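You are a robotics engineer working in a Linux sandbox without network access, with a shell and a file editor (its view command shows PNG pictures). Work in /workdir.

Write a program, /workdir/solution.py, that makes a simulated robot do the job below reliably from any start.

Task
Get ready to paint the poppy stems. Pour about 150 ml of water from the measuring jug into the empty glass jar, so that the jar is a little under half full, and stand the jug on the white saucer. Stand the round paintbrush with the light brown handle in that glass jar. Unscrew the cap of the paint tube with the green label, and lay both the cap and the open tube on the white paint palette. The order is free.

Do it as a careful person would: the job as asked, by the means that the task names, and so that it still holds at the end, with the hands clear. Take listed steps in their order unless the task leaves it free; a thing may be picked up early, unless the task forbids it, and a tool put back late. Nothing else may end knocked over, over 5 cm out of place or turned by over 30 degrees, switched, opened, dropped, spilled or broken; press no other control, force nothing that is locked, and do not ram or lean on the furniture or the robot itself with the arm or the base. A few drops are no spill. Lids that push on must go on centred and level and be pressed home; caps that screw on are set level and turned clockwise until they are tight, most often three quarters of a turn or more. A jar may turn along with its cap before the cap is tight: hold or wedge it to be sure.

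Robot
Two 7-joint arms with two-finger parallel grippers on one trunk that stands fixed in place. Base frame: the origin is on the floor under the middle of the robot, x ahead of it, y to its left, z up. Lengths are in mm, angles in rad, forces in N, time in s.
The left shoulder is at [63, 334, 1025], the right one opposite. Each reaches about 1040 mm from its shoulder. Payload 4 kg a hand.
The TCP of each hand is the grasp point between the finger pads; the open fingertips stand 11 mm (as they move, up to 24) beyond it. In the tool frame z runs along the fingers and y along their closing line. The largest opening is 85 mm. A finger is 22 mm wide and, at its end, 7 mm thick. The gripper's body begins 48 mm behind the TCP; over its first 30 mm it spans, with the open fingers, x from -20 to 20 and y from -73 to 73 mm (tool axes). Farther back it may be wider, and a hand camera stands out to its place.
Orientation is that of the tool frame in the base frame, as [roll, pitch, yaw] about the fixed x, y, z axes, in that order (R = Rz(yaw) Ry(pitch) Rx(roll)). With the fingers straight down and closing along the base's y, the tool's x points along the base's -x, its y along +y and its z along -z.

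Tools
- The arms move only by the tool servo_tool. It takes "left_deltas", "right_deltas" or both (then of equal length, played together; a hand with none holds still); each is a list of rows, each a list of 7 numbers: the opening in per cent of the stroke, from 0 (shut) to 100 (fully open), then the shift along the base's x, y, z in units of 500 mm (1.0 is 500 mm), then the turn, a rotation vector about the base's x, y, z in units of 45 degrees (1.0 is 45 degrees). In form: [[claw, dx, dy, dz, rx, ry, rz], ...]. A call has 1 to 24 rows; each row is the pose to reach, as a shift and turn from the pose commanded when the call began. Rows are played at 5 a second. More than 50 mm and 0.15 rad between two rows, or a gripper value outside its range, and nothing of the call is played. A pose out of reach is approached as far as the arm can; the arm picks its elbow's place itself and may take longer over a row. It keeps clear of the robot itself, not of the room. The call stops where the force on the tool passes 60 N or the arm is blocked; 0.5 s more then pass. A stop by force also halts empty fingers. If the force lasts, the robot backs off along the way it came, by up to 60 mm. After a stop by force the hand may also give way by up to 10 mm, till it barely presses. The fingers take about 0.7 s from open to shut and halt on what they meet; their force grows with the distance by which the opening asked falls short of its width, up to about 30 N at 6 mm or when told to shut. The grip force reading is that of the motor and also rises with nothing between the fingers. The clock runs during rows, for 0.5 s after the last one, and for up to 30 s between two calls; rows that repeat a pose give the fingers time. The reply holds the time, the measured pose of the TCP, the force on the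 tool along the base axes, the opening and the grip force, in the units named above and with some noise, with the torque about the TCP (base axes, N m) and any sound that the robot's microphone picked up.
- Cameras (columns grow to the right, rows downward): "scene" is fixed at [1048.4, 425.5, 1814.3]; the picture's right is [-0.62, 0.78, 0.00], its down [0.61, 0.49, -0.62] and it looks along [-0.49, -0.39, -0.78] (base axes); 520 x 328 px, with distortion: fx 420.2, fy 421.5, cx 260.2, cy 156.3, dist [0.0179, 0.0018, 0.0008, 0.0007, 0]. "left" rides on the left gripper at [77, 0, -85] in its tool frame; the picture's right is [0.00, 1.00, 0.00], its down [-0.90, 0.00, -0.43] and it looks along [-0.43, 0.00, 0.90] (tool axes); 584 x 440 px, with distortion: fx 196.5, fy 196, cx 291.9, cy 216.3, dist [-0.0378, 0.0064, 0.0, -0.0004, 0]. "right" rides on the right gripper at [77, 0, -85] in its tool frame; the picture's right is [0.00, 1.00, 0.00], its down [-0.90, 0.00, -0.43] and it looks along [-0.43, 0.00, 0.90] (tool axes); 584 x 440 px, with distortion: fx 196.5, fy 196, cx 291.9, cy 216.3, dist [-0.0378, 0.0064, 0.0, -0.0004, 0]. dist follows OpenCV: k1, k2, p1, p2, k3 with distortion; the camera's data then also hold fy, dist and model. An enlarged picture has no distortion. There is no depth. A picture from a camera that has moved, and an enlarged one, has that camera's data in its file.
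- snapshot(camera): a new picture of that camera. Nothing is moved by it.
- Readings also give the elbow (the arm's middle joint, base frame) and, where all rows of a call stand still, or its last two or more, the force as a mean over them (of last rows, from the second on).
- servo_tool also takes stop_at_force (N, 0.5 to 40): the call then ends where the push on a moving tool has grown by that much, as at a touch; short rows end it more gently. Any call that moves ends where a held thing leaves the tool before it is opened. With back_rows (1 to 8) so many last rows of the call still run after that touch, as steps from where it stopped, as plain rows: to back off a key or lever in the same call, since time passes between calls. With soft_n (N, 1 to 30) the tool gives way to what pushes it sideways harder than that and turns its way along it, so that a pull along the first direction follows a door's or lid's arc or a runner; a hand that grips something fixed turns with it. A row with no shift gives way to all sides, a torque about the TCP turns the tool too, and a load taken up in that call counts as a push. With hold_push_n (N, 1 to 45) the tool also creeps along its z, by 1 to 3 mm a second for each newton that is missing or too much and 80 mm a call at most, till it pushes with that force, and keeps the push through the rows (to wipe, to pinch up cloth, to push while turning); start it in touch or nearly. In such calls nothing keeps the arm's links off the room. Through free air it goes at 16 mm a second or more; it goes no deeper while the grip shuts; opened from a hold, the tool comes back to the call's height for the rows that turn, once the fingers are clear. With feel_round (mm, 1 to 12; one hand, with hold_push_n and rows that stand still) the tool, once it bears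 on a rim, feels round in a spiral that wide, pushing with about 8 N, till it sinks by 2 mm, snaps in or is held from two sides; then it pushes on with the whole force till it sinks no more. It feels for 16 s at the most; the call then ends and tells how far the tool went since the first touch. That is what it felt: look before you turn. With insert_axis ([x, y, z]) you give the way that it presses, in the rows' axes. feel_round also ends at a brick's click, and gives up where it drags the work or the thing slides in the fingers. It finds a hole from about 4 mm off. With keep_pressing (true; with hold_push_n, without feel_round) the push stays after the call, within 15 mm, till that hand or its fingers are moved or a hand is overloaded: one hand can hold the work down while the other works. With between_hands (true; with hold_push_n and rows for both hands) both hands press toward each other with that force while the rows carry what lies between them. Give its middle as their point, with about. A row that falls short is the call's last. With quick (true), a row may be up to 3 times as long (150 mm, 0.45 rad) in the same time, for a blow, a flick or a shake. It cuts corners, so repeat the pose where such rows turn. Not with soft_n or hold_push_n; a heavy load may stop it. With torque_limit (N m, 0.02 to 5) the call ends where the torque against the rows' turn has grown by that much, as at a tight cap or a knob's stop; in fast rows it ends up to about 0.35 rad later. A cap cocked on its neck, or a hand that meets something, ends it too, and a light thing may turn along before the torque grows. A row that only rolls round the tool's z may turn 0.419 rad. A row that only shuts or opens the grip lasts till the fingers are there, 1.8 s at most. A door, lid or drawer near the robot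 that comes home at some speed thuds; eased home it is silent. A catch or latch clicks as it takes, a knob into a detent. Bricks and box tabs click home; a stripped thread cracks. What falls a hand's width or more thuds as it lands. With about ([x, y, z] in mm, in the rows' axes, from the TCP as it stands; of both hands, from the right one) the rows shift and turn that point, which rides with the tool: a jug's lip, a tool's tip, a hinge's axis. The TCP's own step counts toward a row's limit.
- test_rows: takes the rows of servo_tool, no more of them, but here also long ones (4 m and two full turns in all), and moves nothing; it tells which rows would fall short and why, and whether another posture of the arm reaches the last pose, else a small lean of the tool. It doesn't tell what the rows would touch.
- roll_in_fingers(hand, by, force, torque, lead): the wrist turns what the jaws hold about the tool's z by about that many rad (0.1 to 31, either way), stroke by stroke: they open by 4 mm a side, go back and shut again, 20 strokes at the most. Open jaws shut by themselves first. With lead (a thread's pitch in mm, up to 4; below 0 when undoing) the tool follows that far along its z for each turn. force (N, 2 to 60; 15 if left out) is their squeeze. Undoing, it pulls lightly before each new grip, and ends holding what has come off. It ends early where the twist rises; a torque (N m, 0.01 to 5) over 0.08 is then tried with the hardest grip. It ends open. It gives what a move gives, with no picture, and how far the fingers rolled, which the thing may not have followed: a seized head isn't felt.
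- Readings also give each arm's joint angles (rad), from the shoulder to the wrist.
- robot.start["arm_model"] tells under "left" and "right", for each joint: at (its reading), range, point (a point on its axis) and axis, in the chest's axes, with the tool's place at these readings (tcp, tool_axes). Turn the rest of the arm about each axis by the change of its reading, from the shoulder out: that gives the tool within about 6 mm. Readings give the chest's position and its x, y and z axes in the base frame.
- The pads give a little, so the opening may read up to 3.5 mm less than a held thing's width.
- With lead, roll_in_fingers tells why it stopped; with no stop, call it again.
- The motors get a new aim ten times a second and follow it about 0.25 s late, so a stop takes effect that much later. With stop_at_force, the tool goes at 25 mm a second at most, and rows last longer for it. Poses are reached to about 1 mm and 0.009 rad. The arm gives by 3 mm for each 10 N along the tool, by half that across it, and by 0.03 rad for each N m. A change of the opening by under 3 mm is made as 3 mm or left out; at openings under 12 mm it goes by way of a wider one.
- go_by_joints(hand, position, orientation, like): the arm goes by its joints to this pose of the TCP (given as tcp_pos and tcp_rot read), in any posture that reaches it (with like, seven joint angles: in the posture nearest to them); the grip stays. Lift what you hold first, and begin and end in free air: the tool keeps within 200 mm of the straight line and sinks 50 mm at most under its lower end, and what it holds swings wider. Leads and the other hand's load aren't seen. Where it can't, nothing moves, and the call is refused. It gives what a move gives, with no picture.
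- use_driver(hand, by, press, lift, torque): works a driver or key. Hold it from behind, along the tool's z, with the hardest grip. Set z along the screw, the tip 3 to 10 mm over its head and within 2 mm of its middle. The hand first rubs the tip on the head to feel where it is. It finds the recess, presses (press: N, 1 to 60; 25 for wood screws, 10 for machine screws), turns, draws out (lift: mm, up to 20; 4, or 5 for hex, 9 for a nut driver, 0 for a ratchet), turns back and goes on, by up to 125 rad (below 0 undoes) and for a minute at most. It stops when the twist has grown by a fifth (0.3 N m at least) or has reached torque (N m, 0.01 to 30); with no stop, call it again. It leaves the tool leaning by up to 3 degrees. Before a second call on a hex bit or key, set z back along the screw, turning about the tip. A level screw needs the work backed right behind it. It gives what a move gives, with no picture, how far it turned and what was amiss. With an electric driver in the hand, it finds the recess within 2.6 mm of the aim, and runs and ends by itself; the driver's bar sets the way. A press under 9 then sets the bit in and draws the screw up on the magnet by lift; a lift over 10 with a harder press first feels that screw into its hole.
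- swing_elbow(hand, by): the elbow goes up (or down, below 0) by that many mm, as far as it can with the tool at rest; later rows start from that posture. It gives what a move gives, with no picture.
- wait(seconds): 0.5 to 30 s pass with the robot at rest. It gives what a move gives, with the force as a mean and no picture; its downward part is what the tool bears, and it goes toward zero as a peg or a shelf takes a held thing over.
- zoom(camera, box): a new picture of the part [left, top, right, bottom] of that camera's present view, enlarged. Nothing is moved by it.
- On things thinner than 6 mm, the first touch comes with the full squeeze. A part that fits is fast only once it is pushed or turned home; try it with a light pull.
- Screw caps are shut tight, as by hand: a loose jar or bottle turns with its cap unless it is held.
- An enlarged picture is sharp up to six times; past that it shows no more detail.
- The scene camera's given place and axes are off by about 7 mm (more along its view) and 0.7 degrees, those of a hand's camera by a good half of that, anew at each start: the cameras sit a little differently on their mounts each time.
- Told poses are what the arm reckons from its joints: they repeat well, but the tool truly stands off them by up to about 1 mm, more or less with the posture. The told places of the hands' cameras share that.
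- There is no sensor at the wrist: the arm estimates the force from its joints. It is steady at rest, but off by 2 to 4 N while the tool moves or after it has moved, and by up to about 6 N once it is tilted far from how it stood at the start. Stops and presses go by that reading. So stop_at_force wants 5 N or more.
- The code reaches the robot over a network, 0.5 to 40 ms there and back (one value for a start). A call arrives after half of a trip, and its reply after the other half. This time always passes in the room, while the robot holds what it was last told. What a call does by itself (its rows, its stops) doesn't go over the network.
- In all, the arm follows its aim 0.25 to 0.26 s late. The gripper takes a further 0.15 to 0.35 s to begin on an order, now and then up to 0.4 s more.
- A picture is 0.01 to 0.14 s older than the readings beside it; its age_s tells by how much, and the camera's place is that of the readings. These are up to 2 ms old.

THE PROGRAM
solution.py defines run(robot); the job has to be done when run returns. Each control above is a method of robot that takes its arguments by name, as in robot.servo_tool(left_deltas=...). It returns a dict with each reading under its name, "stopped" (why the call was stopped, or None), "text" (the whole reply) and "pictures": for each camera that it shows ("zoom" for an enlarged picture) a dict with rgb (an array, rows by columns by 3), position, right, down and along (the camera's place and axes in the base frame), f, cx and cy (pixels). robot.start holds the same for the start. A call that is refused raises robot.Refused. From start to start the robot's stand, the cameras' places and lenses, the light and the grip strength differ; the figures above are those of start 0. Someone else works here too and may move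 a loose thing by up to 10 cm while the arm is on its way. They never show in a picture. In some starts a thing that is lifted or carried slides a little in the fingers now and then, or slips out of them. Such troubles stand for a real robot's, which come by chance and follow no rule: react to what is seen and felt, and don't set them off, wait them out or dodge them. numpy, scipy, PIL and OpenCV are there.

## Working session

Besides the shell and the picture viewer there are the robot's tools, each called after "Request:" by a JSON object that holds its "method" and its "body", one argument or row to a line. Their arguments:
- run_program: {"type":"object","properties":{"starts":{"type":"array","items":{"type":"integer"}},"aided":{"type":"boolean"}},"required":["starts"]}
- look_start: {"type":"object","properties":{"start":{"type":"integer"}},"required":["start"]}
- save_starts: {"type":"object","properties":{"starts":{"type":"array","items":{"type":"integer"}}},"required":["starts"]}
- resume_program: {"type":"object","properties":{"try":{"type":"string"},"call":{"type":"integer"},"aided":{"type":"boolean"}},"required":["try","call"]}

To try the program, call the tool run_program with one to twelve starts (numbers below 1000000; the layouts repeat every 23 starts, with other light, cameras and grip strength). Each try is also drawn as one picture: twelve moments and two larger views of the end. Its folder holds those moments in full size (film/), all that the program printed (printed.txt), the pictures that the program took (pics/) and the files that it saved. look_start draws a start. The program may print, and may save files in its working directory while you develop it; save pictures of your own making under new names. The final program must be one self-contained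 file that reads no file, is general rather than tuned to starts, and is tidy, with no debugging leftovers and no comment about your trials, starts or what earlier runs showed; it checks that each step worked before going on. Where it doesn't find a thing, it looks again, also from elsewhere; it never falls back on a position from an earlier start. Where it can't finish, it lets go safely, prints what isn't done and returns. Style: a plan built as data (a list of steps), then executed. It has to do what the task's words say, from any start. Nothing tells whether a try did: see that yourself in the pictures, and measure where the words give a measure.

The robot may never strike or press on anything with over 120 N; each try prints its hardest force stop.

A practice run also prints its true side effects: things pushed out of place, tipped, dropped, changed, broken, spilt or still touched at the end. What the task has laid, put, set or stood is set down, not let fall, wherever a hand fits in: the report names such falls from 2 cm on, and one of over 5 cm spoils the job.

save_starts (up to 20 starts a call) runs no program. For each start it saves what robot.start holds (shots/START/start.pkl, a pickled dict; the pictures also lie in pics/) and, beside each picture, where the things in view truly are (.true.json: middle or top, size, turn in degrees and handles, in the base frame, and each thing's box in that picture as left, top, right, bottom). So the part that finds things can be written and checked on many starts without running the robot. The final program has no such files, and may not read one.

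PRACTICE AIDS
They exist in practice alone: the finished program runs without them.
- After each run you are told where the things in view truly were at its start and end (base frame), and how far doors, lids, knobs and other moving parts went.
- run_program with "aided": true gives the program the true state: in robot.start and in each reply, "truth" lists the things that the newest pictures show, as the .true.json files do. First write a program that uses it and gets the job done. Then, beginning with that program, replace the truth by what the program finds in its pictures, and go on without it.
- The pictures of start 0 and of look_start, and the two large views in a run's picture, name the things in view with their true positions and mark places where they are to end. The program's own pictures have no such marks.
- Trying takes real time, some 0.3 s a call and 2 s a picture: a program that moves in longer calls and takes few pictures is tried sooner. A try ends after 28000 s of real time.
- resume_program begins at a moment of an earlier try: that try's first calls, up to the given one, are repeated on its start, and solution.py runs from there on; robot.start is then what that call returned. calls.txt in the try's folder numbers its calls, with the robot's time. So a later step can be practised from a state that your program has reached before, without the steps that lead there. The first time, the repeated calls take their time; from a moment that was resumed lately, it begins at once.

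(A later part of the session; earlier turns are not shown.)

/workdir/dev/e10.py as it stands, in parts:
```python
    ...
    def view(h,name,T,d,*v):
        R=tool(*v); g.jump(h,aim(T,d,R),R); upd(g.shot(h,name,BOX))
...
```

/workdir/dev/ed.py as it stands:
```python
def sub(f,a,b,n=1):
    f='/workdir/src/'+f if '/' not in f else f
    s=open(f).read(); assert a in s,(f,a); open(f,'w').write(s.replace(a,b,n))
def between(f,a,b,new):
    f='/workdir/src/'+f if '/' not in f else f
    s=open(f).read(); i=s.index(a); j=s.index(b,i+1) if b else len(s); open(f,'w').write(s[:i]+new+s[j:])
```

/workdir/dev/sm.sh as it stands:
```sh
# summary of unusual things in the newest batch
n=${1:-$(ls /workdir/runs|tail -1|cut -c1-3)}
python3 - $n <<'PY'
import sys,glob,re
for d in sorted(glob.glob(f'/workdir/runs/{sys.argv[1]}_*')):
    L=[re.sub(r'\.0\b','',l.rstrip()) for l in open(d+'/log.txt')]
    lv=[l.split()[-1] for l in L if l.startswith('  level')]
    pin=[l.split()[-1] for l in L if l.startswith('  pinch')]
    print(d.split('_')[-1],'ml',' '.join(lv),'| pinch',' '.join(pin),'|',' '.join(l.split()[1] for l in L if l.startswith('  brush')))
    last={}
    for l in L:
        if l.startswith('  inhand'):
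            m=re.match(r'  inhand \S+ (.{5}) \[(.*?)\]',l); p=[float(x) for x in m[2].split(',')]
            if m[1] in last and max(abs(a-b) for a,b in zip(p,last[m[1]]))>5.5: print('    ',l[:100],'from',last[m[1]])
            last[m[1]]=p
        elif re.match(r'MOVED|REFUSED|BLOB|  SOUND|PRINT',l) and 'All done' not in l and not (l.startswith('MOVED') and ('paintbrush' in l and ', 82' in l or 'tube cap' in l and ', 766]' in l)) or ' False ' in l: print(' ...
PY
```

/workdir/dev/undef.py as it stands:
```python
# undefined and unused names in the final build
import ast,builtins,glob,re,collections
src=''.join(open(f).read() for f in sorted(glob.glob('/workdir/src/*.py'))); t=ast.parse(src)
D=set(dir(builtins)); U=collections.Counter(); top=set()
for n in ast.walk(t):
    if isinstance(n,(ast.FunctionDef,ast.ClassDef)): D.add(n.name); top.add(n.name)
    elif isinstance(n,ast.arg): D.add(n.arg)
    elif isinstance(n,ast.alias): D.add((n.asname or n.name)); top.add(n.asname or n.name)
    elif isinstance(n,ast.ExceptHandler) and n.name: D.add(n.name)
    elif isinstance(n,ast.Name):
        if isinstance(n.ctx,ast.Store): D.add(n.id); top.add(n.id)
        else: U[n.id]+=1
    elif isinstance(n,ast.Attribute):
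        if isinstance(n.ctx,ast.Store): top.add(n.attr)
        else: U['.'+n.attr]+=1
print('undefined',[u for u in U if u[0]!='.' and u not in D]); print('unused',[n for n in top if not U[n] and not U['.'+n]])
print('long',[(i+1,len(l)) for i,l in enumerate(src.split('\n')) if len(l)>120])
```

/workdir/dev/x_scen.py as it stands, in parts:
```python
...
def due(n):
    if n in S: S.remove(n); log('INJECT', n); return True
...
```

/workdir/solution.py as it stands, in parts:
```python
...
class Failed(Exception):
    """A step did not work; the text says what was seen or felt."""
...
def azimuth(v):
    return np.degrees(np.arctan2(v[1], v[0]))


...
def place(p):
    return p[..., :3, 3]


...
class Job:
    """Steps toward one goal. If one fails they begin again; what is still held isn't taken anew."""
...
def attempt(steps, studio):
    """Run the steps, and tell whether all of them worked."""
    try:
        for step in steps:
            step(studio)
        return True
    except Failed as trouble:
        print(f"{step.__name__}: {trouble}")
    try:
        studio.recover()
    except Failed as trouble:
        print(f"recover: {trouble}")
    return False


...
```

Request:
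{"method": "run_program", "body": {
  "starts": [40,52,53,54,55,56,57,58,59,60,61,62],
  "aided": true
}}

```text
start 40: the program ran to its end; ended at 496 s after 196 calls; force stops 0; side effects: none; picture: runs/044_start40/film.png
truly, at the start (base frame, mm): measuring jug middle [530.0, -295.0, 822.0], turned -90.0 degrees; glass jar middle [590.0, -160.0, 802.0], turned -90.0 degrees; saucer middle [730.0, -410.0, 760.0], turned -90.0 degrees; round paintbrush middle [528.0, -26.0, 769.0], turned 168.0 degrees; sap green paint tube middle [461.0, -143.0, 757.0], turned 1.0 degrees; paint palette middle [467.0, 366.0, 765.0], turned -84.0 degrees; poppy page middle [539.0, 69.0, 765.0], turned to -0.0 degrees (shut 0.0, open 160.0); sketchbook middle [533.0, 80.0, 761.0], turned -61.0 degrees; tube cap middle [460.0, -104.0, 759.0], turned 1.0 degrees
truly, at the end (base frame, mm): measuring jug middle [721.0, -399.0, 834.0], turned 133.0 degrees; glass jar middle [590.0, -160.0, 802.0], turned -90.0 degrees; saucer middle [731.0, -410.0, 760.0], turned -91.0 degrees; round paintbrush middle [594.0, -151.0, 825.0], turned -41.0 degrees; sap green paint tube middle [524.0, 304.0, 768.0], turned -34.0 degrees; paint palette middle [467.0, 366.0, 765.0], turned -84.0 degrees; tube cap middle [519.0, 404.0, 766.0], turned 88.0 degrees; palette lid middle [466.0, 362.0, 754.0], turned -84.0 degrees; pencil sketch middle [514.0, 641.0, 750.0], its own corners [[397.0, 780.0, 751.0], [422.0, 484.0, 750.0], [631.0, 502.0, 750.0], [606.0, 798.0, 750.0]], 100% lying open; terracotta water pot middle [695.0, 280.0, 795.0], turned -90.0 degrees
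truly, parts that move: poppy page turns from 0 (shut) to 160 (open) degrees: -0 at the start, -0 to -0 on the way, -0 at the end; wooden paint box lid turns from 0 (shut) to 112 (open) degrees: 112 at the start, 112 to 112 on the way, 112 at the end; bamboo slats turns from 62 (shut) to 0 (open) degrees: 62.3 at the start, 62.3 to 62.3 on the way, 62.3 at the end; bamboo slats turns from 115 (shut) to 0 (open) degrees: 115.5 at the start, 115.5 to 115.5 on the way, 115.5 at the end; bamboo slats turns from 30 (shut) to 0 (open) degrees: 2.3 at the start, 2.3 to 2.3 on the way, 2.3 at the end; bamboo slats turns from 30 (shut) to 0 (open) degrees: -0 at the start, -0 to -0 on the way, -0 at the end; bamboo slats turns from 62 (shut) to 0 (open) degrees: 62.3 at the start, 62.3 to 62.3 on the way, 62.3 at the end; bamboo slats turns from 115 (shut) to 0 (open) degrees: 115.5 at the start, 115.5 to 115.5 on the way, 115.5 at the end
All done.

start 52: the program ran to its end; ended at 487 s after 195 calls; force stops 0; side effects: none; picture: runs/044_start52/film.png
truly, at the start (base frame, mm): measuring jug middle [580.0, -295.0, 822.0], turned -90.0 degrees; glass jar middle [640.0, -160.0, 802.0], turned -90.0 degrees; saucer middle [780.0, -410.0, 760.0], turned -90.0 degrees; round paintbrush middle [578.0, -26.0, 769.0], turned 168.0 degrees; sap green paint tube middle [511.0, -143.0, 757.0], turned 1.0 degrees; paint palette middle [517.0, 366.0, 765.0], turned -84.0 degrees; poppy page middle [589.0, 69.0, 765.0], turned to -0.0 degrees (shut 0.0, open 160.0); sketchbook middle [583.0, 80.0, 761.0], turned -61.0 degrees; tube cap middle [510.0, -104.0, 759.0], turned 1.0 degrees
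truly, at the end (base frame, mm): measuring jug middle [768.0, -398.0, 834.0], turned 133.0 degrees; glass jar middle [640.0, -160.0, 802.0], turned -90.0 degrees; saucer middle [780.0, -410.0, 760.0], turned -90.0 degrees; round paintbrush middle [644.0, -151.0, 825.0], turned -31.0 degrees; sap green paint tube middle [577.0, 309.0, 768.0], turned -38.0 degrees; paint palette middle [517.0, 366.0, 765.0], turned -84.0 degrees; tube cap middle [571.0, 407.0, 766.0], turned 88.0 degrees; palette lid middle [516.0, 362.0, 754.0], turned -84.0 degrees; pencil sketch middle [564.0, 641.0, 750.0], its own corners [[447.0, 780.0, 751.0], [472.0, 484.0, 750.0], [681.0, 502.0, 750.0], [656.0, 798.0, 750.0]], 100% lying open
truly, parts that move: poppy page turns from 0 (shut) to 160 (open) degrees: -0 at the start, -0 to -0 on the way, -0 at the end; bamboo slats turns from 115 (shut) to 0 (open) degrees: 115.5 at the start, 115.5 to 115.5 on the way, 115.5 at the end; bamboo slats turns from 62 (shut) to 0 (open) degrees: 62.3 at the start, 62.3 to 62.3 on the way, 62.3 at the end; bamboo slats turns from 30 (shut) to 0 (open) degrees: -0 at the start, -0 to -0 on the way, -0 at the end; bamboo slats turns from 30 (shut) to 0 (open) degrees: 2.3 at the start, 2.3 to 2.3 on the way, 2.3 at the end; bamboo slats turns from 30 (shut) to 0 (open) degrees: 0 at the start, 0 to 0 on the way, 0 at the end; bamboo slats turns from 34 (shut) to 0 (open) degrees: 33.7 at the start, 33.7 to 33.7 on the way, 33.7 at the end
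All done.

start 53: the program ran to its end; ended at 489 s after 196 calls; force stops 0; side effects: none; picture: runs/044_start53/film.png
truly, at the start (base frame, mm): measuring jug middle [530.0, -345.0, 822.0], turned -90.0 degrees; glass jar middle [590.0, -210.0, 802.0], turned -90.0 degrees; saucer middle [730.0, -460.0, 760.0], turned -90.0 degrees; round paintbrush middle [528.0, -76.0, 769.0], turned 168.0 degrees; sap green paint tube middle [461.0, -193.0, 757.0], turned 1.0 degrees; paint palette middle [467.0, 316.0, 765.0], turned -84.0 degrees; poppy page middle [539.0, 19.0, 765.0], turned to -0.0 degrees (shut 0.0, open 160.0); sketchbook middle [533.0, 30.0, 761.0], turned -61.0 degrees; tube cap middle [460.0, -154.0, 759.0], turned 1.0 degrees
truly, at the end (base frame, mm): measuring jug middle [720.0, -451.0, 834.0], turned 135.0 degrees; glass jar middle [590.0, -210.0, 802.0], turned -90.0 degrees; saucer middle [730.0, -460.0, 760.0], turned -90.0 degrees; round paintbrush middle [594.0, -201.0, 825.0], turned -40.0 degrees; sap green paint tube middle [526.0, 256.0, 768.0], turned -37.0 degrees; paint palette middle [467.0, 316.0, 765.0], turned -84.0 degrees; tube cap middle [521.0, 354.0, 766.0], turned 90.0 degrees; palette lid middle [466.0, 312.0, 754.0], turned -84.0 degrees; pencil sketch middle [514.0, 591.0, 750.0], its own corners [[397.0, 730.0, 751.0], [422.0, 434.0, 750.0], [631.0, 452.0, 750.0], [606.0, 748.0, 750.0]], 100% lying open; poppy study card middle [700.0, -280.0, 750.0], turned -86.0 degrees
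truly, parts that move: poppy page turns from 0 (shut) to 160 (open) degrees: -0 at the start, -0 to -0 on the way, -0 at the end; brass hook turns from 0 (shut) to 80 (open) degrees: 80 at the start, 80 to 80 on the way, 80 at the end; bamboo slats turns from 115 (shut) to 0 (open) degrees: 115.5 at the start, 115.5 to 115.5 on the way, 115.5 at the end; bamboo slats turns from 62 (shut) to 0 (open) degrees: 62.3 at the start, 62.3 to 62.3 on the way, 62.3 at the end; bamboo slats turns from 30 (shut) to 0 (open) degrees: 2.3 at the start, 2.3 to 2.3 on the way, 2.3 at the end; bamboo slats turns from 30 (shut) to 0 (open) degrees: -0 at the start, -0 to -0 on the way, -0 at the end; bamboo slats turns from 115 (shut) to 0 (open) degrees: 115.5 at the start, 115.5 to 115.5 on the way, 115.5 at the end; bamboo slats turns from 30 (shut) to 0 (open) degrees: 0 at the start, 0 to 0 on the way, 0 at the end
All done.

start 54: the program ran to its end; ended at 491 s after 195 calls; force stops 0; side effects: none; picture: runs/044_start54/film.png
truly, at the start (base frame, mm): measuring jug middle [530.0, -295.0, 822.0], turned -90.0 degrees; glass jar middle [590.0, -160.0, 802.0], turned -90.0 degrees; saucer middle [730.0, -410.0, 760.0], turned -90.0 degrees; round paintbrush middle [528.0, -26.0, 769.0], turned 168.0 degrees; sap green paint tube middle [461.0, -143.0, 757.0], turned 1.0 degrees; paint palette middle [467.0, 366.0, 765.0], turned -84.0 degrees; poppy page middle [539.0, 69.0, 765.0], turned to -0.0 degrees (shut 0.0, open 160.0); sketchbook middle [533.0, 80.0, 761.0], turned -61.0 degrees; tube cap middle [460.0, -104.0, 759.0], turned 1.0 degrees; poppy study card middle [700.0, -230.0, 750.0], turned -86.0 degrees
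truly, at the end (base frame, mm): measuring jug middle [718.0, -399.0, 835.0], turned 136.0 degrees; glass jar middle [590.0, -160.0, 802.0], turned -90.0 degrees; saucer middle [731.0, -411.0, 760.0], turned -90.0 degrees; round paintbrush middle [594.0, -152.0, 825.0], turned -34.0 degrees; sap green paint tube middle [527.0, 309.0, 768.0], turned -34.0 degrees; paint palette middle [467.0, 366.0, 765.0], turned -84.0 degrees; tube cap middle [520.0, 405.0, 766.0], turned 91.0 degrees; palette lid middle [466.0, 362.0, 754.0], turned -84.0 degrees; pencil sketch middle [514.0, 641.0, 750.0], its own corners [[397.0, 780.0, 751.0], [422.0, 484.0, 750.0], [631.0, 502.0, 750.0], [606.0, 798.0, 750.0]], 100% lying open; terracotta water pot middle [695.0, 280.0, 795.0], turned -90.0 degrees
truly, parts that move: poppy page turns from 0 (shut) to 160 (open) degrees: -0 at the start, -0 to -0 on the way, -0 at the end; brass hook turns from 0 (shut) to 80 (open) degrees: 80 at the start, 80 to 80 on the way, 80 at the end; bamboo slats turns from 62 (shut) to 0 (open) degrees: 62.3 at the start, 62.3 to 62.3 on the way, 62.3 at the end; bamboo slats turns from 115 (shut) to 0 (open) degrees: 115.5 at the start, 115.5 to 115.5 on the way, 115.5 at the end; bamboo slats turns from 30 (shut) to 0 (open) degrees: 2.3 at the start, 2.3 to 2.3 on the way, 2.3 at the end; bamboo slats turns from 30 (shut) to 0 (open) degrees: -0 at the start, -0 to -0 on the way, -0 at the end; bamboo slats turns from 30 (shut) to 0 (open) degrees: 0 at the start, 0 to 0 on the way, 0 at the end; bamboo slats turns from 62 (shut) to 0 (open) degrees: 62.3 at the start, 62.3 to 62.3 on the way, 62.3 at the end
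All done.

start 55: the program ran to its end; ended at 487 s after 196 calls; force stops 0; side effects: none; picture: runs/044_start55/film.png
truly, at the start (base frame, mm): measuring jug middle [580.0, -295.0, 822.0], turned -90.0 degrees; glass jar middle [640.0, -160.0, 802.0], turned -90.0 degrees; saucer middle [780.0, -410.0, 760.0], turned -90.0 degrees; round paintbrush middle [578.0, -26.0, 769.0], turned 168.0 degrees; sap green paint tube middle [511.0, -143.0, 757.0], turned 1.0 degrees; paint palette middle [517.0, 366.0, 765.0], turned -84.0 degrees; poppy page middle [589.0, 69.0, 765.0], turned to -0.0 degrees (shut 0.0, open 160.0); sketchbook middle [583.0, 80.0, 761.0], turned -61.0 degrees; tube cap middle [510.0, -104.0, 759.0], turned 1.0 degrees; violet paint tube middle [762.0, 175.0, 760.0], turned 6.0 degrees; orange paint tube middle [787.0, 105.0, 754.0], turned -82.0 degrees; mauve paint tube middle [798.0, 155.0, 767.0], turned -51.0 degrees; terracotta water pot middle [745.0, 280.0, 795.0], turned -90.0 degrees; cobalt blue paint tube middle [789.0, 178.0, 765.0], turned -41.0 degrees; lemon yellow paint tube middle [802.0, 94.0, 757.0], turned -80.0 degrees; deep yellow paint tube middle [807.0, 77.0, 755.0], turned -75.0 degrees
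truly, at the end (base frame, mm): measuring jug middle [770.0, -399.0, 834.0], turned 133.0 degrees; glass jar middle [640.0, -160.0, 802.0], turned -90.0 degrees; saucer middle [779.0, -410.0, 760.0], turned -91.0 degrees; round paintbrush middle [643.0, -151.0, 825.0], turned -34.0 degrees; sap green paint tube middle [577.0, 307.0, 768.0], turned -39.0 degrees; paint palette middle [517.0, 366.0, 765.0], turned -84.0 degrees; tube cap middle [571.0, 405.0, 766.0], turned 88.0 degrees; palette lid middle [516.0, 362.0, 754.0], turned -84.0 degrees; pencil sketch middle [564.0, 641.0, 750.0], its own corners [[447.0, 780.0, 751.0], [472.0, 484.0, 750.0], [681.0, 502.0, 750.0], [656.0, 798.0, 750.0]], 100% lying open
truly, parts that move: poppy page turns from 0 (shut) to 160 (open) degrees: -0 at the start, -0 to -0 on the way, -0 at the end; bamboo slats turns from 62 (shut) to 0 (open) degrees: 62.3 at the start, 62.3 to 62.3 on the way, 62.3 at the end; bamboo slats turns from 115 (shut) to 0 (open) degrees: 115.5 at the start, 115.5 to 115.5 on the way, 115.5 at the end; bamboo slats turns from 62 (shut) to 0 (open) degrees: 62.3 at the start, 62.3 to 62.3 on the way, 62.3 at the end; bamboo slats turns from 30 (shut) to 0 (open) degrees: -0 at the start, -0 to -0 on the way, -0 at the end; bamboo slats turns from 30 (shut) to 0 (open) degrees: 2.3 at the start, 2.3 to 2.3 on the way, 2.3 at the end; bamboo slats turns from 115 (shut) to 0 (open) degrees: 115.5 at the start, 115.5 to 115.5 on the way, 115.5 at the end; bamboo slats turns from 30 (shut) to 0 (open) degrees: 0 at the start, 0 to 0 on the way, 0 at the end
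All done.

start 56: the program ran to its end; ended at 488 s after 196 calls; force stops 0; side effects: none; picture: runs/044_start56/film.png
truly, at the start (base frame, mm): measuring jug middle [530.0, -345.0, 822.0], turned -90.0 degrees; glass jar middle [590.0, -210.0, 802.0], turned -90.0 degrees; saucer middle [730.0, -460.0, 760.0], turned -90.0 degrees; round paintbrush middle [528.0, -76.0, 769.0], turned 168.0 degrees; sap green paint tube middle [461.0, -193.0, 757.0], turned 1.0 degrees; paint palette middle [467.0, 316.0, 765.0], turned -84.0 degrees
truly, at the end (base frame, mm): measuring jug middle [718.0, -450.0, 834.0], turned 135.0 degrees; glass jar middle [590.0, -210.0, 802.0], turned -90.0 degrees; saucer middle [729.0, -460.0, 760.0], turned -90.0 degrees; round paintbrush middle [594.0, -201.0, 825.0], turned -34.0 degrees; sap green paint tube middle [527.0, 256.0, 768.0], turned -38.0 degrees; paint palette middle [467.0, 316.0, 765.0], turned -84.0 degrees; tube cap middle [523.0, 354.0, 766.0], turned 90.0 degrees; palette lid middle [466.0, 312.0, 754.0], turned -84.0 degrees; pencil sketch middle [514.0, 591.0, 750.0], its own corners [[397.0, 730.0, 751.0], [422.0, 434.0, 750.0], [631.0, 452.0, 750.0], [606.0, 748.0, 750.0]], 100% lying open; poppy study card middle [700.0, -280.0, 750.0], turned -86.0 degrees
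truly, parts that move: brass hook turns from 0 (shut) to 80 (open) degrees: 80 at the start, 80 to 80 on the way, 80 at the end; poppy page turns from 0 (shut) to 160 (open) degrees: -0 at the start, -0 to -0 on the way, -0 at the end; bamboo slats turns from 115 (shut) to 0 (open) degrees: 115.5 at the start, 115.5 to 115.5 on the way, 115.5 at the end; bamboo slats turns from 62 (shut) to 0 (open) degrees: 62.3 at the start, 62.3 to 62.3 on the way, 62.3 at the end; bamboo slats turns from 30 (shut) to 0 (open) degrees: 2.3 at the start, 2.3 to 2.3 on the way, 2.3 at the end; bamboo slats turns from 62 (shut) to 0 (open) degrees: 62.3 at the start, 62.3 to 62.3 on the way, 62.3 at the end; bamboo slats turns from 30 (shut) to 0 (open) degrees: -0 at the start, -0 to -0 on the way, -0 at the end; bamboo slats turns from 30 (shut) to 0 (open) degrees: 0 at the start, 0 to 0 on the way, 0 at the end
All done.

start 57: the program ran to its end; ended at 494 s after 196 calls; force stops 0; side effects: none; picture: runs/044_start57/film.png
truly, at the start (base frame, mm): measuring jug middle [530.0, -295.0, 822.0], turned -90.0 degrees; glass jar middle [590.0, -160.0, 802.0], turned -90.0 degrees; saucer middle [730.0, -410.0, 760.0], turned -90.0 degrees; round paintbrush middle [528.0, -26.0, 769.0], turned 168.0 degrees; sap green paint tube middle [461.0, -143.0, 757.0], turned 1.0 degrees; paint palette middle [467.0, 366.0, 765.0], turned -84.0 degrees; tube cap middle [460.0, -104.0, 759.0], turned 1.0 degrees; poppy page middle [539.0, 69.0, 765.0], turned to -0.0 degrees (shut 0.0, open 160.0); sketchbook middle [533.0, 80.0, 761.0], turned -61.0 degrees
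truly, at the end (base frame, mm): measuring jug middle [718.0, -401.0, 834.0], turned 136.0 degrees; glass jar middle [590.0, -160.0, 802.0], turned -90.0 degrees; saucer middle [729.0, -411.0, 760.0], turned -90.0 degrees; round paintbrush middle [594.0, -151.0, 825.0], turned -30.0 degrees; sap green paint tube middle [529.0, 307.0, 768.0], turned -34.0 degrees; paint palette middle [467.0, 366.0, 765.0], turned -84.0 degrees; tube cap middle [524.0, 405.0, 766.0], turned 89.0 degrees; palette lid middle [466.0, 362.0, 754.0], turned -84.0 degrees; pencil sketch middle [514.0, 641.0, 750.0], its own corners [[397.0, 780.0, 751.0], [422.0, 484.0, 750.0], [631.0, 502.0, 750.0], [606.0, 798.0, 750.0]], 100% lying open; terracotta water pot middle [695.0, 280.0, 795.0], turned -90.0 degrees
truly, parts that move: poppy page turns from 0 (shut) to 160 (open) degrees: -0 at the start, -0 to -0 on the way, -0 at the end; brass hook turns from 0 (shut) to 80 (open) degrees: 80 at the start, 80 to 80 on the way, 80 at the end; bamboo slats turns from 62 (shut) to 0 (open) degrees: 62.3 at the start, 62.3 to 62.3 on the way, 62.3 at the end; bamboo slats turns from 115 (shut) to 0 (open) degrees: 115.5 at the start, 115.5 to 115.5 on the way, 115.5 at the end; bamboo slats turns from 30 (shut) to 0 (open) degrees: 2.3 at the start, 2.3 to 2.3 on the way, 2.3 at the end; bamboo slats turns from 30 (shut) to 0 (open) degrees: -0 at the start, -0 to -0 on the way, -0 at the end; bamboo slats turns from 115 (shut) to 0 (open) degrees: 115.5 at the start, 115.5 to 115.5 on the way, 115.5 at the end; bamboo slats turns from 30 (shut) to 0 (open) degrees: 0 at the start, 0 to 0 on the way, 0 at the end
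All done.

start 58: the program ran to its end; ended at 510 s after 203 calls; force stops 0; side effects: none; picture: runs/044_start58/film.png
truly, at the start (base frame, mm): measuring jug middle [530.0, -345.0, 822.0], turned -90.0 degrees; glass jar middle [590.0, -210.0, 802.0], turned -90.0 degrees; saucer middle [730.0, -460.0, 760.0], turned -90.0 degrees; round paintbrush middle [528.0, -76.0, 769.0], turned 168.0 degrees; sap green paint tube middle [461.0, -193.0, 757.0], turned 1.0 degrees; paint palette middle [467.0, 316.0, 765.0], turned -84.0 degrees; poppy page middle [539.0, 19.0, 765.0], turned to -0.0 degrees (shut 0.0, open 160.0); sketchbook middle [533.0, 30.0, 761.0], turned -61.0 degrees; tube cap middle [460.0, -154.0, 759.0], turned 1.0 degrees; violet paint tube middle [712.0, 125.0, 760.0], turned 6.0 degrees; orange paint tube middle [737.0, 55.0, 754.0], turned -82.0 degrees; mauve paint tube middle [748.0, 105.0, 767.0], turned -51.0 degrees; lemon yellow paint tube middle [752.0, 44.0, 757.0], turned -80.0 degrees; tube cap middle [754.0, 83.0, 760.0], turned 97.0 degrees; cobalt blue paint tube middle [739.0, 128.0, 765.0], turned -41.0 degrees; deep yellow paint tube middle [757.0, 27.0, 755.0], turned -75.0 degrees
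truly, at the end (base frame, mm): measuring jug middle [719.0, -449.0, 834.0], turned 134.0 degrees; glass jar middle [590.0, -210.0, 802.0], turned -90.0 degrees; saucer middle [729.0, -460.0, 760.0], turned -90.0 degrees; round paintbrush middle [593.0, -200.0, 825.0], turned -33.0 degrees; sap green paint tube middle [524.0, 256.0, 768.0], turned -37.0 degrees; paint palette middle [467.0, 316.0, 765.0], turned -84.0 degrees; tube cap middle [522.0, 354.0, 766.0], turned 90.0 degrees; palette lid middle [466.0, 312.0, 754.0], turned -84.0 degrees; pencil sketch middle [514.0, 591.0, 750.0], its own corners [[397.0, 730.0, 751.0], [422.0, 434.0, 750.0], [631.0, 452.0, 750.0], [606.0, 748.0, 750.0]], 100% lying open; poppy study card middle [700.0, -280.0, 750.0], turned -86.0 degrees
truly, parts that move: poppy page turns from 0 (shut) to 160 (open) degrees: -0 at the start, -0 to -0 on the way, -0 at the end; brass hook turns from 0 (shut) to 80 (open) degrees: 80 at the start, 80 to 80 on the way, 80 at the end; bamboo slats turns from 62 (shut) to 0 (open) degrees: 62.3 at the start, 62.3 to 62.3 on the way, 62.3 at the end; bamboo slats turns from 30 (shut) to 0 (open) degrees: 2.3 at the start, 2.3 to 2.3 on the way, 2.3 at the end; bamboo slats turns from 115 (shut) to 0 (open) degrees: 115.5 at the start, 115.5 to 115.5 on the way, 115.5 at the end; bamboo slats turns from 30 (shut) to 0 (open) degrees: -0 at the start, -0 to -0 on the way, -0 at the end; bamboo slats turns from 115 (shut) to 0 (open) degrees: 115.5 at the start, 115.5 to 115.5 on the way, 115.5 at the end; bamboo slats turns from 30 (shut) to 0 (open) degrees: 0 at the start, 0 to 0 on the way, 0 at the end
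All done.

start 59: the program ran to its end; ended at 494 s after 196 calls; force stops 0; side effects: none; picture: runs/044_start59/film.png
truly, at the start (base frame, mm): measuring jug middle [530.0, -295.0, 822.0], turned -90.0 degrees; glass jar middle [590.0, -160.0, 802.0], turned -90.0 degrees; saucer middle [730.0, -410.0, 760.0], turned -90.0 degrees; round paintbrush middle [528.0, -26.0, 769.0], turned 168.0 degrees; sap green paint tube middle [461.0, -143.0, 757.0], turned 1.0 degrees; paint palette middle [467.0, 366.0, 765.0], turned -84.0 degrees; poppy page middle [539.0, 69.0, 765.0], turned to -0.0 degrees (shut 0.0, open 160.0); sketchbook middle [533.0, 80.0, 761.0], turned -61.0 degrees; tube cap middle [460.0, -104.0, 759.0], turned 1.0 degrees
truly, at the end (base frame, mm): measuring jug middle [719.0, -401.0, 834.0], turned 134.0 degrees; glass jar middle [590.0, -160.0, 802.0], turned -90.0 degrees; saucer middle [729.0, -410.0, 760.0], turned -90.0 degrees; round paintbrush middle [593.0, -150.0, 825.0], turned -32.0 degrees; sap green paint tube middle [528.0, 306.0, 768.0], turned -36.0 degrees; paint palette middle [467.0, 366.0, 765.0], turned -84.0 degrees; tube cap middle [525.0, 405.0, 766.0], turned 90.0 degrees; palette lid middle [466.0, 362.0, 754.0], turned -84.0 degrees; pencil sketch middle [514.0, 641.0, 750.0], its own corners [[397.0, 780.0, 751.0], [422.0, 484.0, 750.0], [631.0, 502.0, 750.0], [606.0, 798.0, 750.0]], 100% lying open; terracotta water pot middle [695.0, 280.0, 795.0], turned -90.0 degrees
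truly, parts that move: poppy page turns from 0 (shut) to 160 (open) degrees: -0 at the start, -0 to -0 on the way, -0 at the end; brass hook turns from 0 (shut) to 80 (open) degrees: 80 at the start, 80 to 80 on the way, 80 at the end; bamboo slats turns from 62 (shut) to 0 (open) degrees: 62.3 at the start, 62.3 to 62.3 on the way, 62.3 at the end; bamboo slats turns from 115 (shut) to 0 (open) degrees: 115.5 at the start, 115.5 to 115.5 on the way, 115.5 at the end; bamboo slats turns from 30 (shut) to 0 (open) degrees: 2.3 at the start, 2.3 to 2.3 on the way, 2.3 at the end; bamboo slats turns from 30 (shut) to 0 (open) degrees: -0 at the start, -0 to -0 on the way, -0 at the end; bamboo slats turns from 30 (shut) to 0 (open) degrees: 0 at the start, 0 to 0 on the way, 0 at the end
All done.

start 60: the program ran to its end; ended at 491 s after 197 calls; force stops 0; side effects: none; picture: runs/044_start60/film.png
truly, at the start (base frame, mm): measuring jug middle [530.0, -345.0, 822.0], turned -90.0 degrees; glass jar middle [590.0, -210.0, 802.0], turned -90.0 degrees; saucer middle [730.0, -460.0, 760.0], turned -90.0 degrees; round paintbrush middle [528.0, -76.0, 769.0], turned 168.0 degrees; sap green paint tube middle [461.0, -193.0, 757.0], turned 1.0 degrees; paint palette middle [467.0, 316.0, 765.0], turned -84.0 degrees
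truly, at the end (base frame, mm): measuring jug middle [722.0, -449.0, 834.0], turned 131.0 degrees; glass jar middle [590.0, -210.0, 802.0], turned -90.0 degrees; saucer middle [730.0, -461.0, 760.0], turned -90.0 degrees; round paintbrush middle [594.0, -201.0, 825.0], turned -32.0 degrees; sap green paint tube middle [525.0, 256.0, 768.0], turned -37.0 degrees; paint palette middle [467.0, 316.0, 765.0], turned -84.0 degrees; tube cap middle [520.0, 352.0, 766.0], turned 90.0 degrees; palette lid middle [466.0, 312.0, 754.0], turned -84.0 degrees; pencil sketch middle [514.0, 591.0, 750.0], its own corners [[397.0, 730.0, 751.0], [422.0, 434.0, 750.0], [631.0, 452.0, 750.0], [606.0, 748.0, 750.0]], 100% lying open; poppy study card middle [700.0, -280.0, 750.0], turned -86.0 degrees
truly, parts that move: poppy page turns from 0 (shut) to 160 (open) degrees: -0 at the start, -0 to -0 on the way, -0 at the end; wooden paint box lid turns from 0 (shut) to 112 (open) degrees: 112 at the start, 112 to 112 on the way, 112 at the end; bamboo slats turns from 115 (shut) to 0 (open) degrees: 115.5 at the start, 115.5 to 115.5 on the way, 115.5 at the end; bamboo slats turns from 62 (shut) to 0 (open) degrees: 62.3 at the start, 62.3 to 62.3 on the way, 62.3 at the end; bamboo slats turns from 30 (shut) to 0 (open) degrees: 2.3 at the start, 2.3 to 2.3 on the way, 2.3 at the end; bamboo slats turns from 62 (shut) to 0 (open) degrees: 62.3 at the start, 62.3 to 62.3 on the way, 62.3 at the end; bamboo slats turns from 30 (shut) to 0 (open) degrees: -0 at the start, -0 to -0 on the way, -0 at the end; bamboo slats turns from 30 (shut) to 0 (open) degrees: 0 at the start, 0 to 0 on the way, 0 at the end
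All done.

start 61: the program ran to its end; ended at 504 s after 208 calls; force stops 0; side effects: none; picture: runs/044_start61/film.png
truly, at the start (base frame, mm): measuring jug middle [530.0, -295.0, 822.0], turned -90.0 degrees; glass jar middle [590.0, -160.0, 802.0], turned -90.0 degrees; saucer middle [730.0, -410.0, 760.0], turned -90.0 degrees; round paintbrush middle [528.0, -26.0, 769.0], turned 168.0 degrees; sap green paint tube middle [461.0, -143.0, 757.0], turned 1.0 degrees; paint palette middle [467.0, 366.0, 765.0], turned -84.0 degrees; tube cap middle [460.0, -104.0, 759.0], turned 1.0 degrees; poppy page middle [539.0, 69.0, 765.0], turned to -0.0 degrees (shut 0.0, open 160.0)
truly, at the end (base frame, mm): measuring jug middle [719.0, -400.0, 834.0], turned 138.0 degrees; glass jar middle [590.0, -160.0, 802.0], turned -90.0 degrees; saucer middle [730.0, -410.0, 760.0], turned -90.0 degrees; round paintbrush middle [594.0, -151.0, 825.0], turned -44.0 degrees; sap green paint tube middle [525.0, 308.0, 768.0], turned -35.0 degrees; paint palette middle [467.0, 366.0, 765.0], turned -84.0 degrees; tube cap middle [521.0, 403.0, 766.0], turned 89.0 degrees; palette lid middle [466.0, 362.0, 754.0], turned -84.0 degrees; pencil sketch middle [514.0, 641.0, 750.0], its own corners [[397.0, 780.0, 751.0], [422.0, 484.0, 750.0], [631.0, 502.0, 750.0], [606.0, 798.0, 750.0]], 100% lying open; terracotta water pot middle [695.0, 280.0, 795.0], turned -90.0 degrees
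truly, parts that move: poppy page turns from 0 (shut) to 160 (open) degrees: -0 at the start, -0 to -0 on the way, -0 at the end; wooden paint box lid turns from 0 (shut) to 112 (open) degrees: 112 at the start, 112 to 112 on the way, 112 at the end; bamboo slats turns from 62 (shut) to 0 (open) degrees: 62.3 at the start, 62.3 to 62.3 on the way, 62.3 at the end; bamboo slats turns from 115 (shut) to 0 (open) degrees: 115.5 at the start, 115.5 to 115.5 on the way, 115.5 at the end; bamboo slats turns from 30 (shut) to 0 (open) degrees: 2.3 at the start, 2.3 to 2.3 on the way, 2.3 at the end; bamboo slats turns from 30 (shut) to 0 (open) degrees: -0 at the start, -0 to -0 on the way, -0 at the end; bamboo slats turns from 30 (shut) to 0 (open) degrees: 0 at the start, 0 to 0 on the way, 0 at the end; bamboo slats turns from 34 (shut) to 0 (open) degrees: 33.7 at the start, 33.7 to 33.7 on the way, 33.7 at the end
All done.

start 62: the program ran to its end; ended at 486 s after 196 calls; force stops 0; side effects: none; picture: runs/044_start62/film.png
truly, at the start (base frame, mm): measuring jug middle [530.0, -345.0, 822.0], turned -90.0 degrees; glass jar middle [590.0, -210.0, 802.0], turned -90.0 degrees; saucer middle [730.0, -460.0, 760.0], turned -90.0 degrees; round paintbrush middle [528.0, -76.0, 769.0], turned 168.0 degrees; sap green paint tube middle [461.0, -193.0, 757.0], turned 1.0 degrees; paint palette middle [467.0, 316.0, 765.0], turned -84.0 degrees; poppy page middle [539.0, 19.0, 765.0], turned to -0.0 degrees (shut 0.0, open 160.0); sketchbook middle [533.0, 30.0, 761.0], turned -61.0 degrees; tube cap middle [460.0, -154.0, 759.0], turned 1.0 degrees
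truly, at the end (base frame, mm): measuring jug middle [718.0, -449.0, 834.0], turned 134.0 degrees; glass jar middle [590.0, -210.0, 802.0], turned -90.0 degrees; saucer middle [729.0, -460.0, 760.0], turned -90.0 degrees; round paintbrush middle [593.0, -201.0, 825.0], turned -30.0 degrees; sap green paint tube middle [526.0, 253.0, 768.0], turned -38.0 degrees; paint palette middle [467.0, 316.0, 765.0], turned -84.0 degrees; tube cap middle [523.0, 353.0, 766.0], turned 90.0 degrees; palette lid middle [466.0, 312.0, 754.0], turned -84.0 degrees; pencil sketch middle [514.0, 591.0, 750.0], its own corners [[397.0, 730.0, 751.0], [422.0, 434.0, 750.0], [631.0, 452.0, 750.0], [606.0, 748.0, 750.0]], 100% lying open; poppy study card middle [700.0, -280.0, 750.0], turned -86.0 degrees
truly, parts that move: poppy page turns from 0 (shut) to 160 (open) degrees: -0 at the start, -0 to -0 on the way, -0 at the end; bamboo slats turns from 115 (shut) to 0 (open) degrees: 115.5 at the start, 115.5 to 115.5 on the way, 115.5 at the end; bamboo slats turns from 62 (shut) to 0 (open) degrees: 62.3 at the start, 62.3 to 62.3 on the way, 62.3 at the end; bamboo slats turns from 30 (shut) to 0 (open) degrees: 2.3 at the start, 2.3 to 2.3 on the way, 2.3 at the end; bamboo slats turns from 62 (shut) to 0 (open) degrees: 62.3 at the start, 62.3 to 62.3 on the way, 62.3 at the end; bamboo slats turns from 30 (shut) to 0 (open) degrees: -0 at the start, -0 to -0 on the way, -0 at the end; bamboo slats turns from 30 (shut) to 0 (open) degrees: 0 at the start, 0 to 0 on the way, 0 at the end; bamboo slats turns from 34 (shut) to 0 (open) degrees: 33.7 at the start, 33.7 to 33.7 on the way, 33.7 at the end
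All done.
```

```bash
cd /workdir && bash dev/sm.sh 044
```

```text
start40 ml 0 9.62 42.33 100.06 144.32 | pinch 3.3 | 0.56
start52 ml 0 21.17 69.27 121.23 152.01 | pinch 4.5 | 0.55
       inhand 202.9 g jug [0, -59, 55] z 848 133 2 gap 48.9 37.2 from [-1.0, -61.0, 43.0]
start53 ml 0 15.39 57.73 105.83 146.24 | pinch 3.6 | 0.55
start54 ml 0 13.47 55.8 103.91 148.17 | pinch 3.4 | 0.55
       inhand 203.6 g jug [0, -59, 54] z 850 136 3 gap 48.7 21.1 from [1.0, -61.0, 43.0]
start55 ml 0 11.55 61.58 109.68 150.09 | pinch 4.5 | 0.54
start56 ml 0 21.17 57.73 113.53 148.17 | pinch 3.9 | 0.55
start57 ml 0 13.47 59.65 105.83 153.94 | pinch 4.9 | 0.57
start58 ml 0 17.32 57.73 88.51 138.54 153.94 | pinch 5 | 0.55
       inhand 383.1  tube [-17, -0, 12] z 768 -36 87 gap 19.6 3.7 from [-17.0, 0.0, 18.0]
start59 ml 0 15.39 63.5 113.53 146.24 | pinch 3.8 | 0.57
     MOVED 115 measuring jug [530, -295, 822] -90 -> [530, -298, 823] -90 0 tcp [442, 435, 1100] [530, -359, 864]
start60 ml 0 11.55 55.8 103.91 144.32 | pinch 2.5 4.3 | 0.55
       inhand 128.3 g jug [1, -55, 60] z 849 -81 3 gap 51.3 21.6 from [-0.0, -59.0, 51.0]
start61 ml 0 11.55 40.41 115.45 132.77 157.79 | pinch 2.3 0.1 6.4 5 | 0.54
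start62 ml 0 19.24 53.88 105.83 148.17 | pinch 3.2 | 0.55
```

View /workdir/runs/044_start40/film.png

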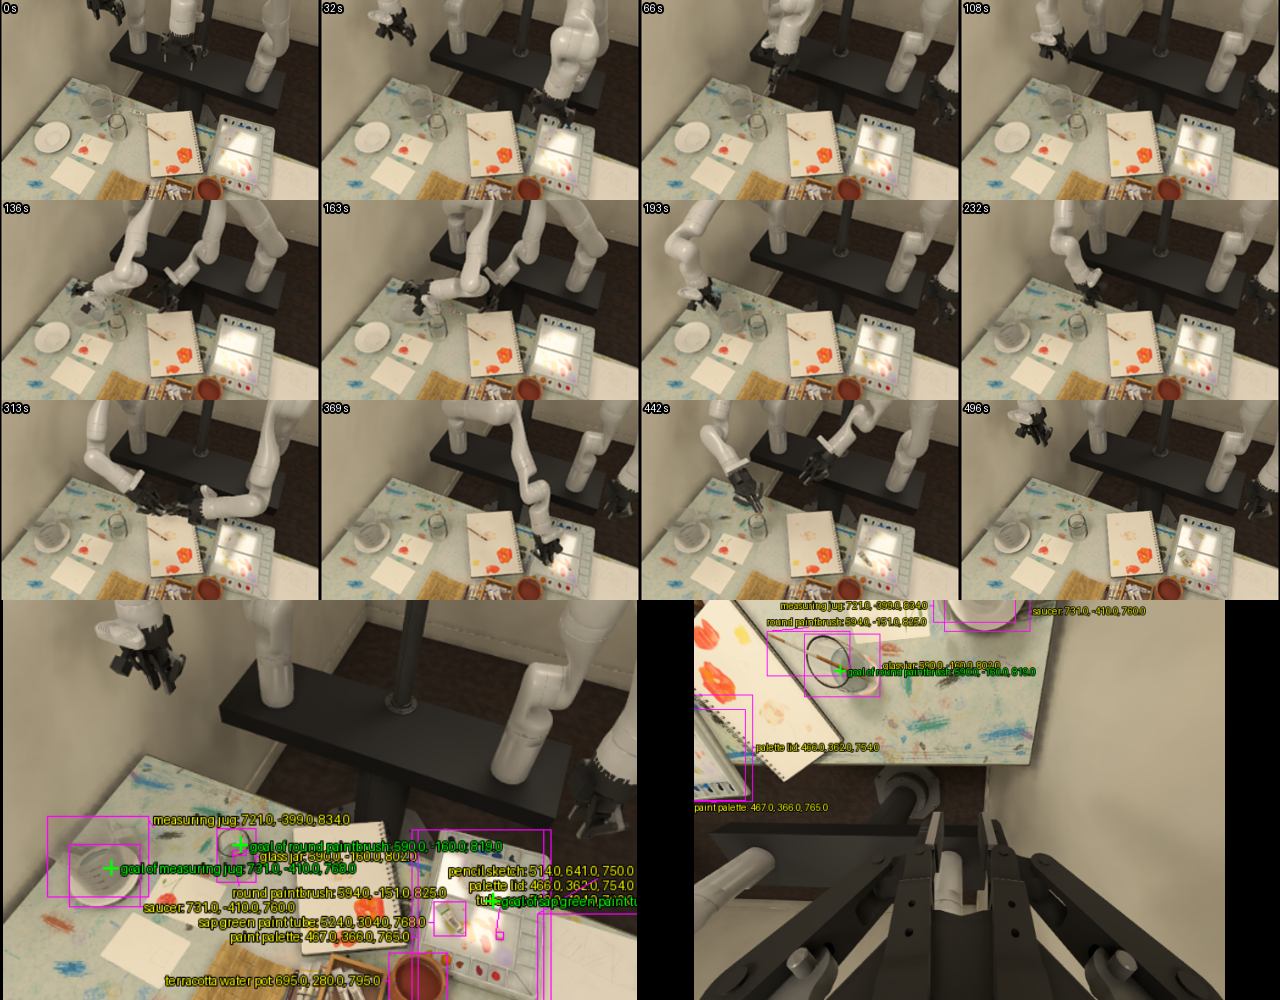

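```bash
cd /workdir && bash dev/mk.sh final && cat dev/mk.sh && wc -l solution.py && sed -n 1,135p solution.py && grep -n -i -E "truth|pickle|open\(|debug|start [0-9]|trial|todo" solution.py; python3 dev/undef.py
```

```text
1362 solution.py
cd /workdir; cat src/*.py > solution.py; [ "$1" = final ] || cat dev/tail.py >> solution.py; python3 -m py_compile solution.py; wc -l solution.py
1362 solution.py
"""Get ready to paint: fill the jar, stand the jug and the brush, open the green tube.

Lengths are in mm, angles in degrees (joint angles in rad), volumes in ml.
A pose is a 4 x 4 matrix; unless said otherwise it is given in the base frame.
"""
from dataclasses import dataclass

import cv2
import numpy as np
from scipy.optimize import brentq, least_squares
from scipy.spatial.transform import Rotation


class Failed(Exception):
    """A step did not work; the text says what was seen or felt."""


# ---------------------------------------------------------------- geometry

X, Y, Z = np.eye(3)


def unit(v):
    return np.asarray(v, float) / np.linalg.norm(v)


def heading(angle):
    a = np.radians(angle)
    return np.stack([np.cos(a), np.sin(a), 0 * a], -1)


def azimuth(v):
    return np.degrees(np.arctan2(v[1], v[0]))


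def pose(position=(0, 0, 0), axes=np.eye(3)):
    position, axes = np.asarray(position, float), np.asarray(axes, float)
    out = np.zeros(np.broadcast_shapes(position.shape[:-1], axes.shape[:-2]) + (4, 4))
    out[..., :3, :3], out[..., :3, 3], out[..., 3, 3] = axes, position, 1
    return out


def turn(vector):
    return pose(axes=Rotation.from_rotvec(vector, degrees=True).as_matrix())


def nudge(change):
    """The pose for a shift (three numbers) and a turn (three more)."""
    return pose(change[..., :3]) @ turn(change[..., 3:6])


def frame(position, z, x):
    """The pose with this z axis whose x axis points as nearly as it can along x."""
    z = unit(z)
    x = unit(x - z * np.dot(x, z))
    return pose(position, np.column_stack([x, np.cross(z, x), z]))


def place(p):
    return p[..., :3, 3]


def yaw(p):
    return azimuth(p[:3, 0])


def levelled(p, height):
    """The pose brought to this height, with its z axis upright."""
    return pose(np.r_[place(p)[:2], height]) @ turn(yaw(p) * Z)


def carry(p, points):
    return np.asarray(points, float) @ np.swapaxes(p[..., :3, :3], -1, -2) + (
        place(p)[..., None, :] if p.ndim > 2 else place(p))


def difference(a, b):
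    """The shift and the rotation vector, in base axes, that lead from pose a to pose b."""
    spin = Rotation.from_matrix(b[:3, :3] @ a[:3, :3].T).as_rotvec(degrees=True)
    return place(b) - place(a), spin


def apart(a, b):
    """The horizontal distance between two points."""
    return float(np.hypot(*(np.asarray(a) - b)[:2]))


def hand_down(position, camera_side, lean=0, toward=0):
    """A tool pose with the fingers down, or leaning so that they point toward an azimuth."""
    down = frame((0, 0, 0), -Z, heading(camera_side))
    return pose(position) @ turn(lean * heading(toward - 90)) @ down


inverse = np.linalg.inv


# ---------------------------------------------------------------- pictures

# The channels of View.image (lighter, redder, yellower) are logarithms of the colours,
# so their differences don't depend on light or colour cast.
CHANNELS = np.array([[1 / 3, 1 / 3, 1 / 3], [1, -1, 0], [0.5, 0.5, -1]], np.float32)


class View:
    """A picture without distortion, and the pose of the hand whose camera took it."""

    def __init__(self, picture, tool, mount_error):
        colours = np.log(picture["rgb"].astype(np.float32) + 12) @ CHANNELS.T
        self.image = cv2.GaussianBlur(colours, (0, 0), 1.0)
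        self.focal, self.centre = picture["f"], np.array([picture["cx"], picture["cy"]])
        axes = np.column_stack([picture[k] for k in ("right", "down", "along")])
        self.tool, self.mount = tool, inverse(tool) @ pose(picture["position"], axes)
        self.correct(mount_error)

    def correct(self, mount_error):
        self.camera = self.tool @ self.mount @ nudge(mount_error)

    def project(self, points):
        local = (points - place(self.camera)) @ self.camera[:3, :3]
        return self.centre + self.focal * local[..., :2] / np.maximum(local[..., 2:], 1)

    def rays(self, pixels):
        local = np.c_[(pixels - self.centre) / self.focal, np.ones(len(pixels))]
        return local @ self.camera[:3, :3].T / np.linalg.norm(local, axis=1, keepdims=True)

    def sample(self, points):
        """The colours at a 2-D array of points; NaN where a point is out of the picture."""
        pixels = self.project(points).clip(-9, 9999).astype(np.float32)
        return cv2.remap(self.image, pixels, None, cv2.INTER_LINEAR, borderValue=(np.nan,) * 3)


def grid(centre, half, step):
    """A level square of points; x grows along its rows and y down its columns."""
    steps = np.arange(-half, half, step)
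    return centre + steps[None, :, None] * X + steps[:, None, None] * Y
undefined []
unused ['run', '__init__', '_']
long []
```

```bash
cd /workdir && cat dev/scen.py | head -40; ls dev; sed -n 1,200p dev/inject.py 2>/dev/null
```

```text
# usage: scen.py start:scenario,scenario ...   (appends fault injection to solution.py)
import sys,pickle,subprocess
subprocess.run(['bash','/workdir/dev/mk.sh'])
M={}
for a in sys.argv[1:]:
    s,sc=a.split(':'); st=pickle.load(open(f'/workdir/shots/{s}/start.pkl','rb')); M[tuple(st['right_tcp_pos'])]=sc.split(',')
open('/workdir/solution.py','a').write('\nSCEN=%r\n'%M+open('/workdir/dev/x_scen.py').read())
b.sh
base.py
cal.py
e1.py
e10.py
e2.py
e3.py
e4.py
e5.py
e6.py
e7.py
e8.py
e9.py
ed.py
f1.py
f2.py
f3.py
fj.py
gj.py
gx.py
gx2.py
gx3.py
gx4.py
gx5.py
held.pkl
kin.py
lg.sh
lib.py
mk.sh
mont.py
rig.py
scen.py
sm.sh
start.py
t1.py
t10.py
t2.py
t3.py
t4.py
t5.py
t6.py
t7.py
t8.py
t9.py
tail.py
tools.py
undef.py
vol.py
x_dropcap.py
x_scen.py
```

```bash
cd /workdir && cat dev/x_scen.py
```

```text
S = []
def due(n):
    if n in S: S.remove(n); log('INJECT', n); return True
rng = np.random.default_rng(1)
def fake(t, d=None): t.at = pose(np.array(d, float) if d is not None else rng.uniform(50, 95) * heading(rng.uniform(0, 360))) @ t.at
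def drop(h):
    o = h.opening; h.grip(h.gap + 25); h.link.call('wait', seconds=1); h.grip(o)
_rf = Studio.reach_for
def rf(self, thing, hand, *a, **k):
    if due('mv_' + thing.name.split()[-1]): fake(thing)
    return _rf(self, thing, hand, *a, **k)
Studio.reach_for = rf
_lp = lay_on_palette
def lay_on_palette(st, hand, target, o):
    if due('mv_pal_' + hand.side):
        d = np.array([30., -60, 0]); fake(st.palette, d); target = pose(d) @ target
    return _lp(st, hand, target, o)
def pre(f):
    def g(st):
        n = f.__name__
        if n == 'bring_jug_to_jar':
            if due('mv_jar1'): fake(st.jar)
            if due('drop_jug1'): drop(st.right)
        if n == 'pour' and due('mv_jar2'): fake(st.jar, (25, -10, 0))
        if n == 'stand_jug':
            if due('mv_saucer'): fake(st.saucer, (-50, 55, 0))
            if due('drop_jug2'): drop(st.right)
            if due('loose_jug'): st.right.secure = False; raise Failed('fake slide')
        if n == 'unscrew_cap' and due('drop_tube1'):
            st.travel(st.right, hand_down((540, -60, st.table + 190), 90, 45, 90)); drop(st.right)
        if n == 'lay_tube' and due('drop_tube2'): drop(st.right)
        if n == 'lay_cap' and due('drop_cap'): drop(st.left)
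        if n == 'stand_brush':
            if due('drop_brush'): st.right.shift(100 * Z); drop(st.right)
            if due('mv_jar3'): fake(st.jar)
        return f(st)
    g.__name__ = f.__name__
    return g
PLAN = [Job(j.goal, tuple(map(pre, j.steps)), j.check, j.needs) for j in PLAN]
_run = run
def run(robot):
    global PLAN
    S[:] = SCEN[tuple(robot.start['right_tcp_pos'])]
    if 'nojug' in S: PLAN = PLAN[:1] + PLAN[4:]
    if 'jugonly' in S: PLAN = PLAN[:4] + [Job('x', ())]
    _run(robot)
```

```bash
cd /workdir/dev && cat > e1.py <<'E'
from ed import *
import glob
J=glob.glob('/workdir/src/j_*')[0]
sub(J,'''    """Run the steps, and tell whether all of them worked."""
    try:
        for step in steps:
            step(studio)
        return True
    except Failed as trouble:''','''    """Run the steps, and tell whether all of them worked; a fit that has no solution raises a ValueError."""
    try:
        for step in steps:
            step(studio)
        return True
    except (Failed, ValueError) as trouble:''')
sub('/workdir/dev/x_scen.py','_run = run\n','''_jl2 = jar_level
def jar_level(view, jar):
    r = _jl2(view, jar)
    if 'blind_all' in S or 'blind_first' in S and azimuth(place(view.camera) - place(jar)) > 135: return None
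    return r
def chk(f):
    def g(st):
        f(st)
        if f.__name__ == 'check_jug' and due('retake'): raise Failed('fake: off the middle')
    g.__name__ = f.__name__
    return g
PLAN = [Job(j.goal, j.steps, tuple(map(chk, j.check)), j.needs) for j in PLAN]
_run = run
''')
E
python3 e1.py && python3 undef.py && python3 scen.py 0:retake,blind_first,jugonly 4:blind_first,retake,jugonly 11:blind_all,jugonly && python3 -m py_compile ../solution.py && echo ok
```

```text
undefined []
unused ['__init__', 'run', '_']
long []
1471 solution.py
ok
```

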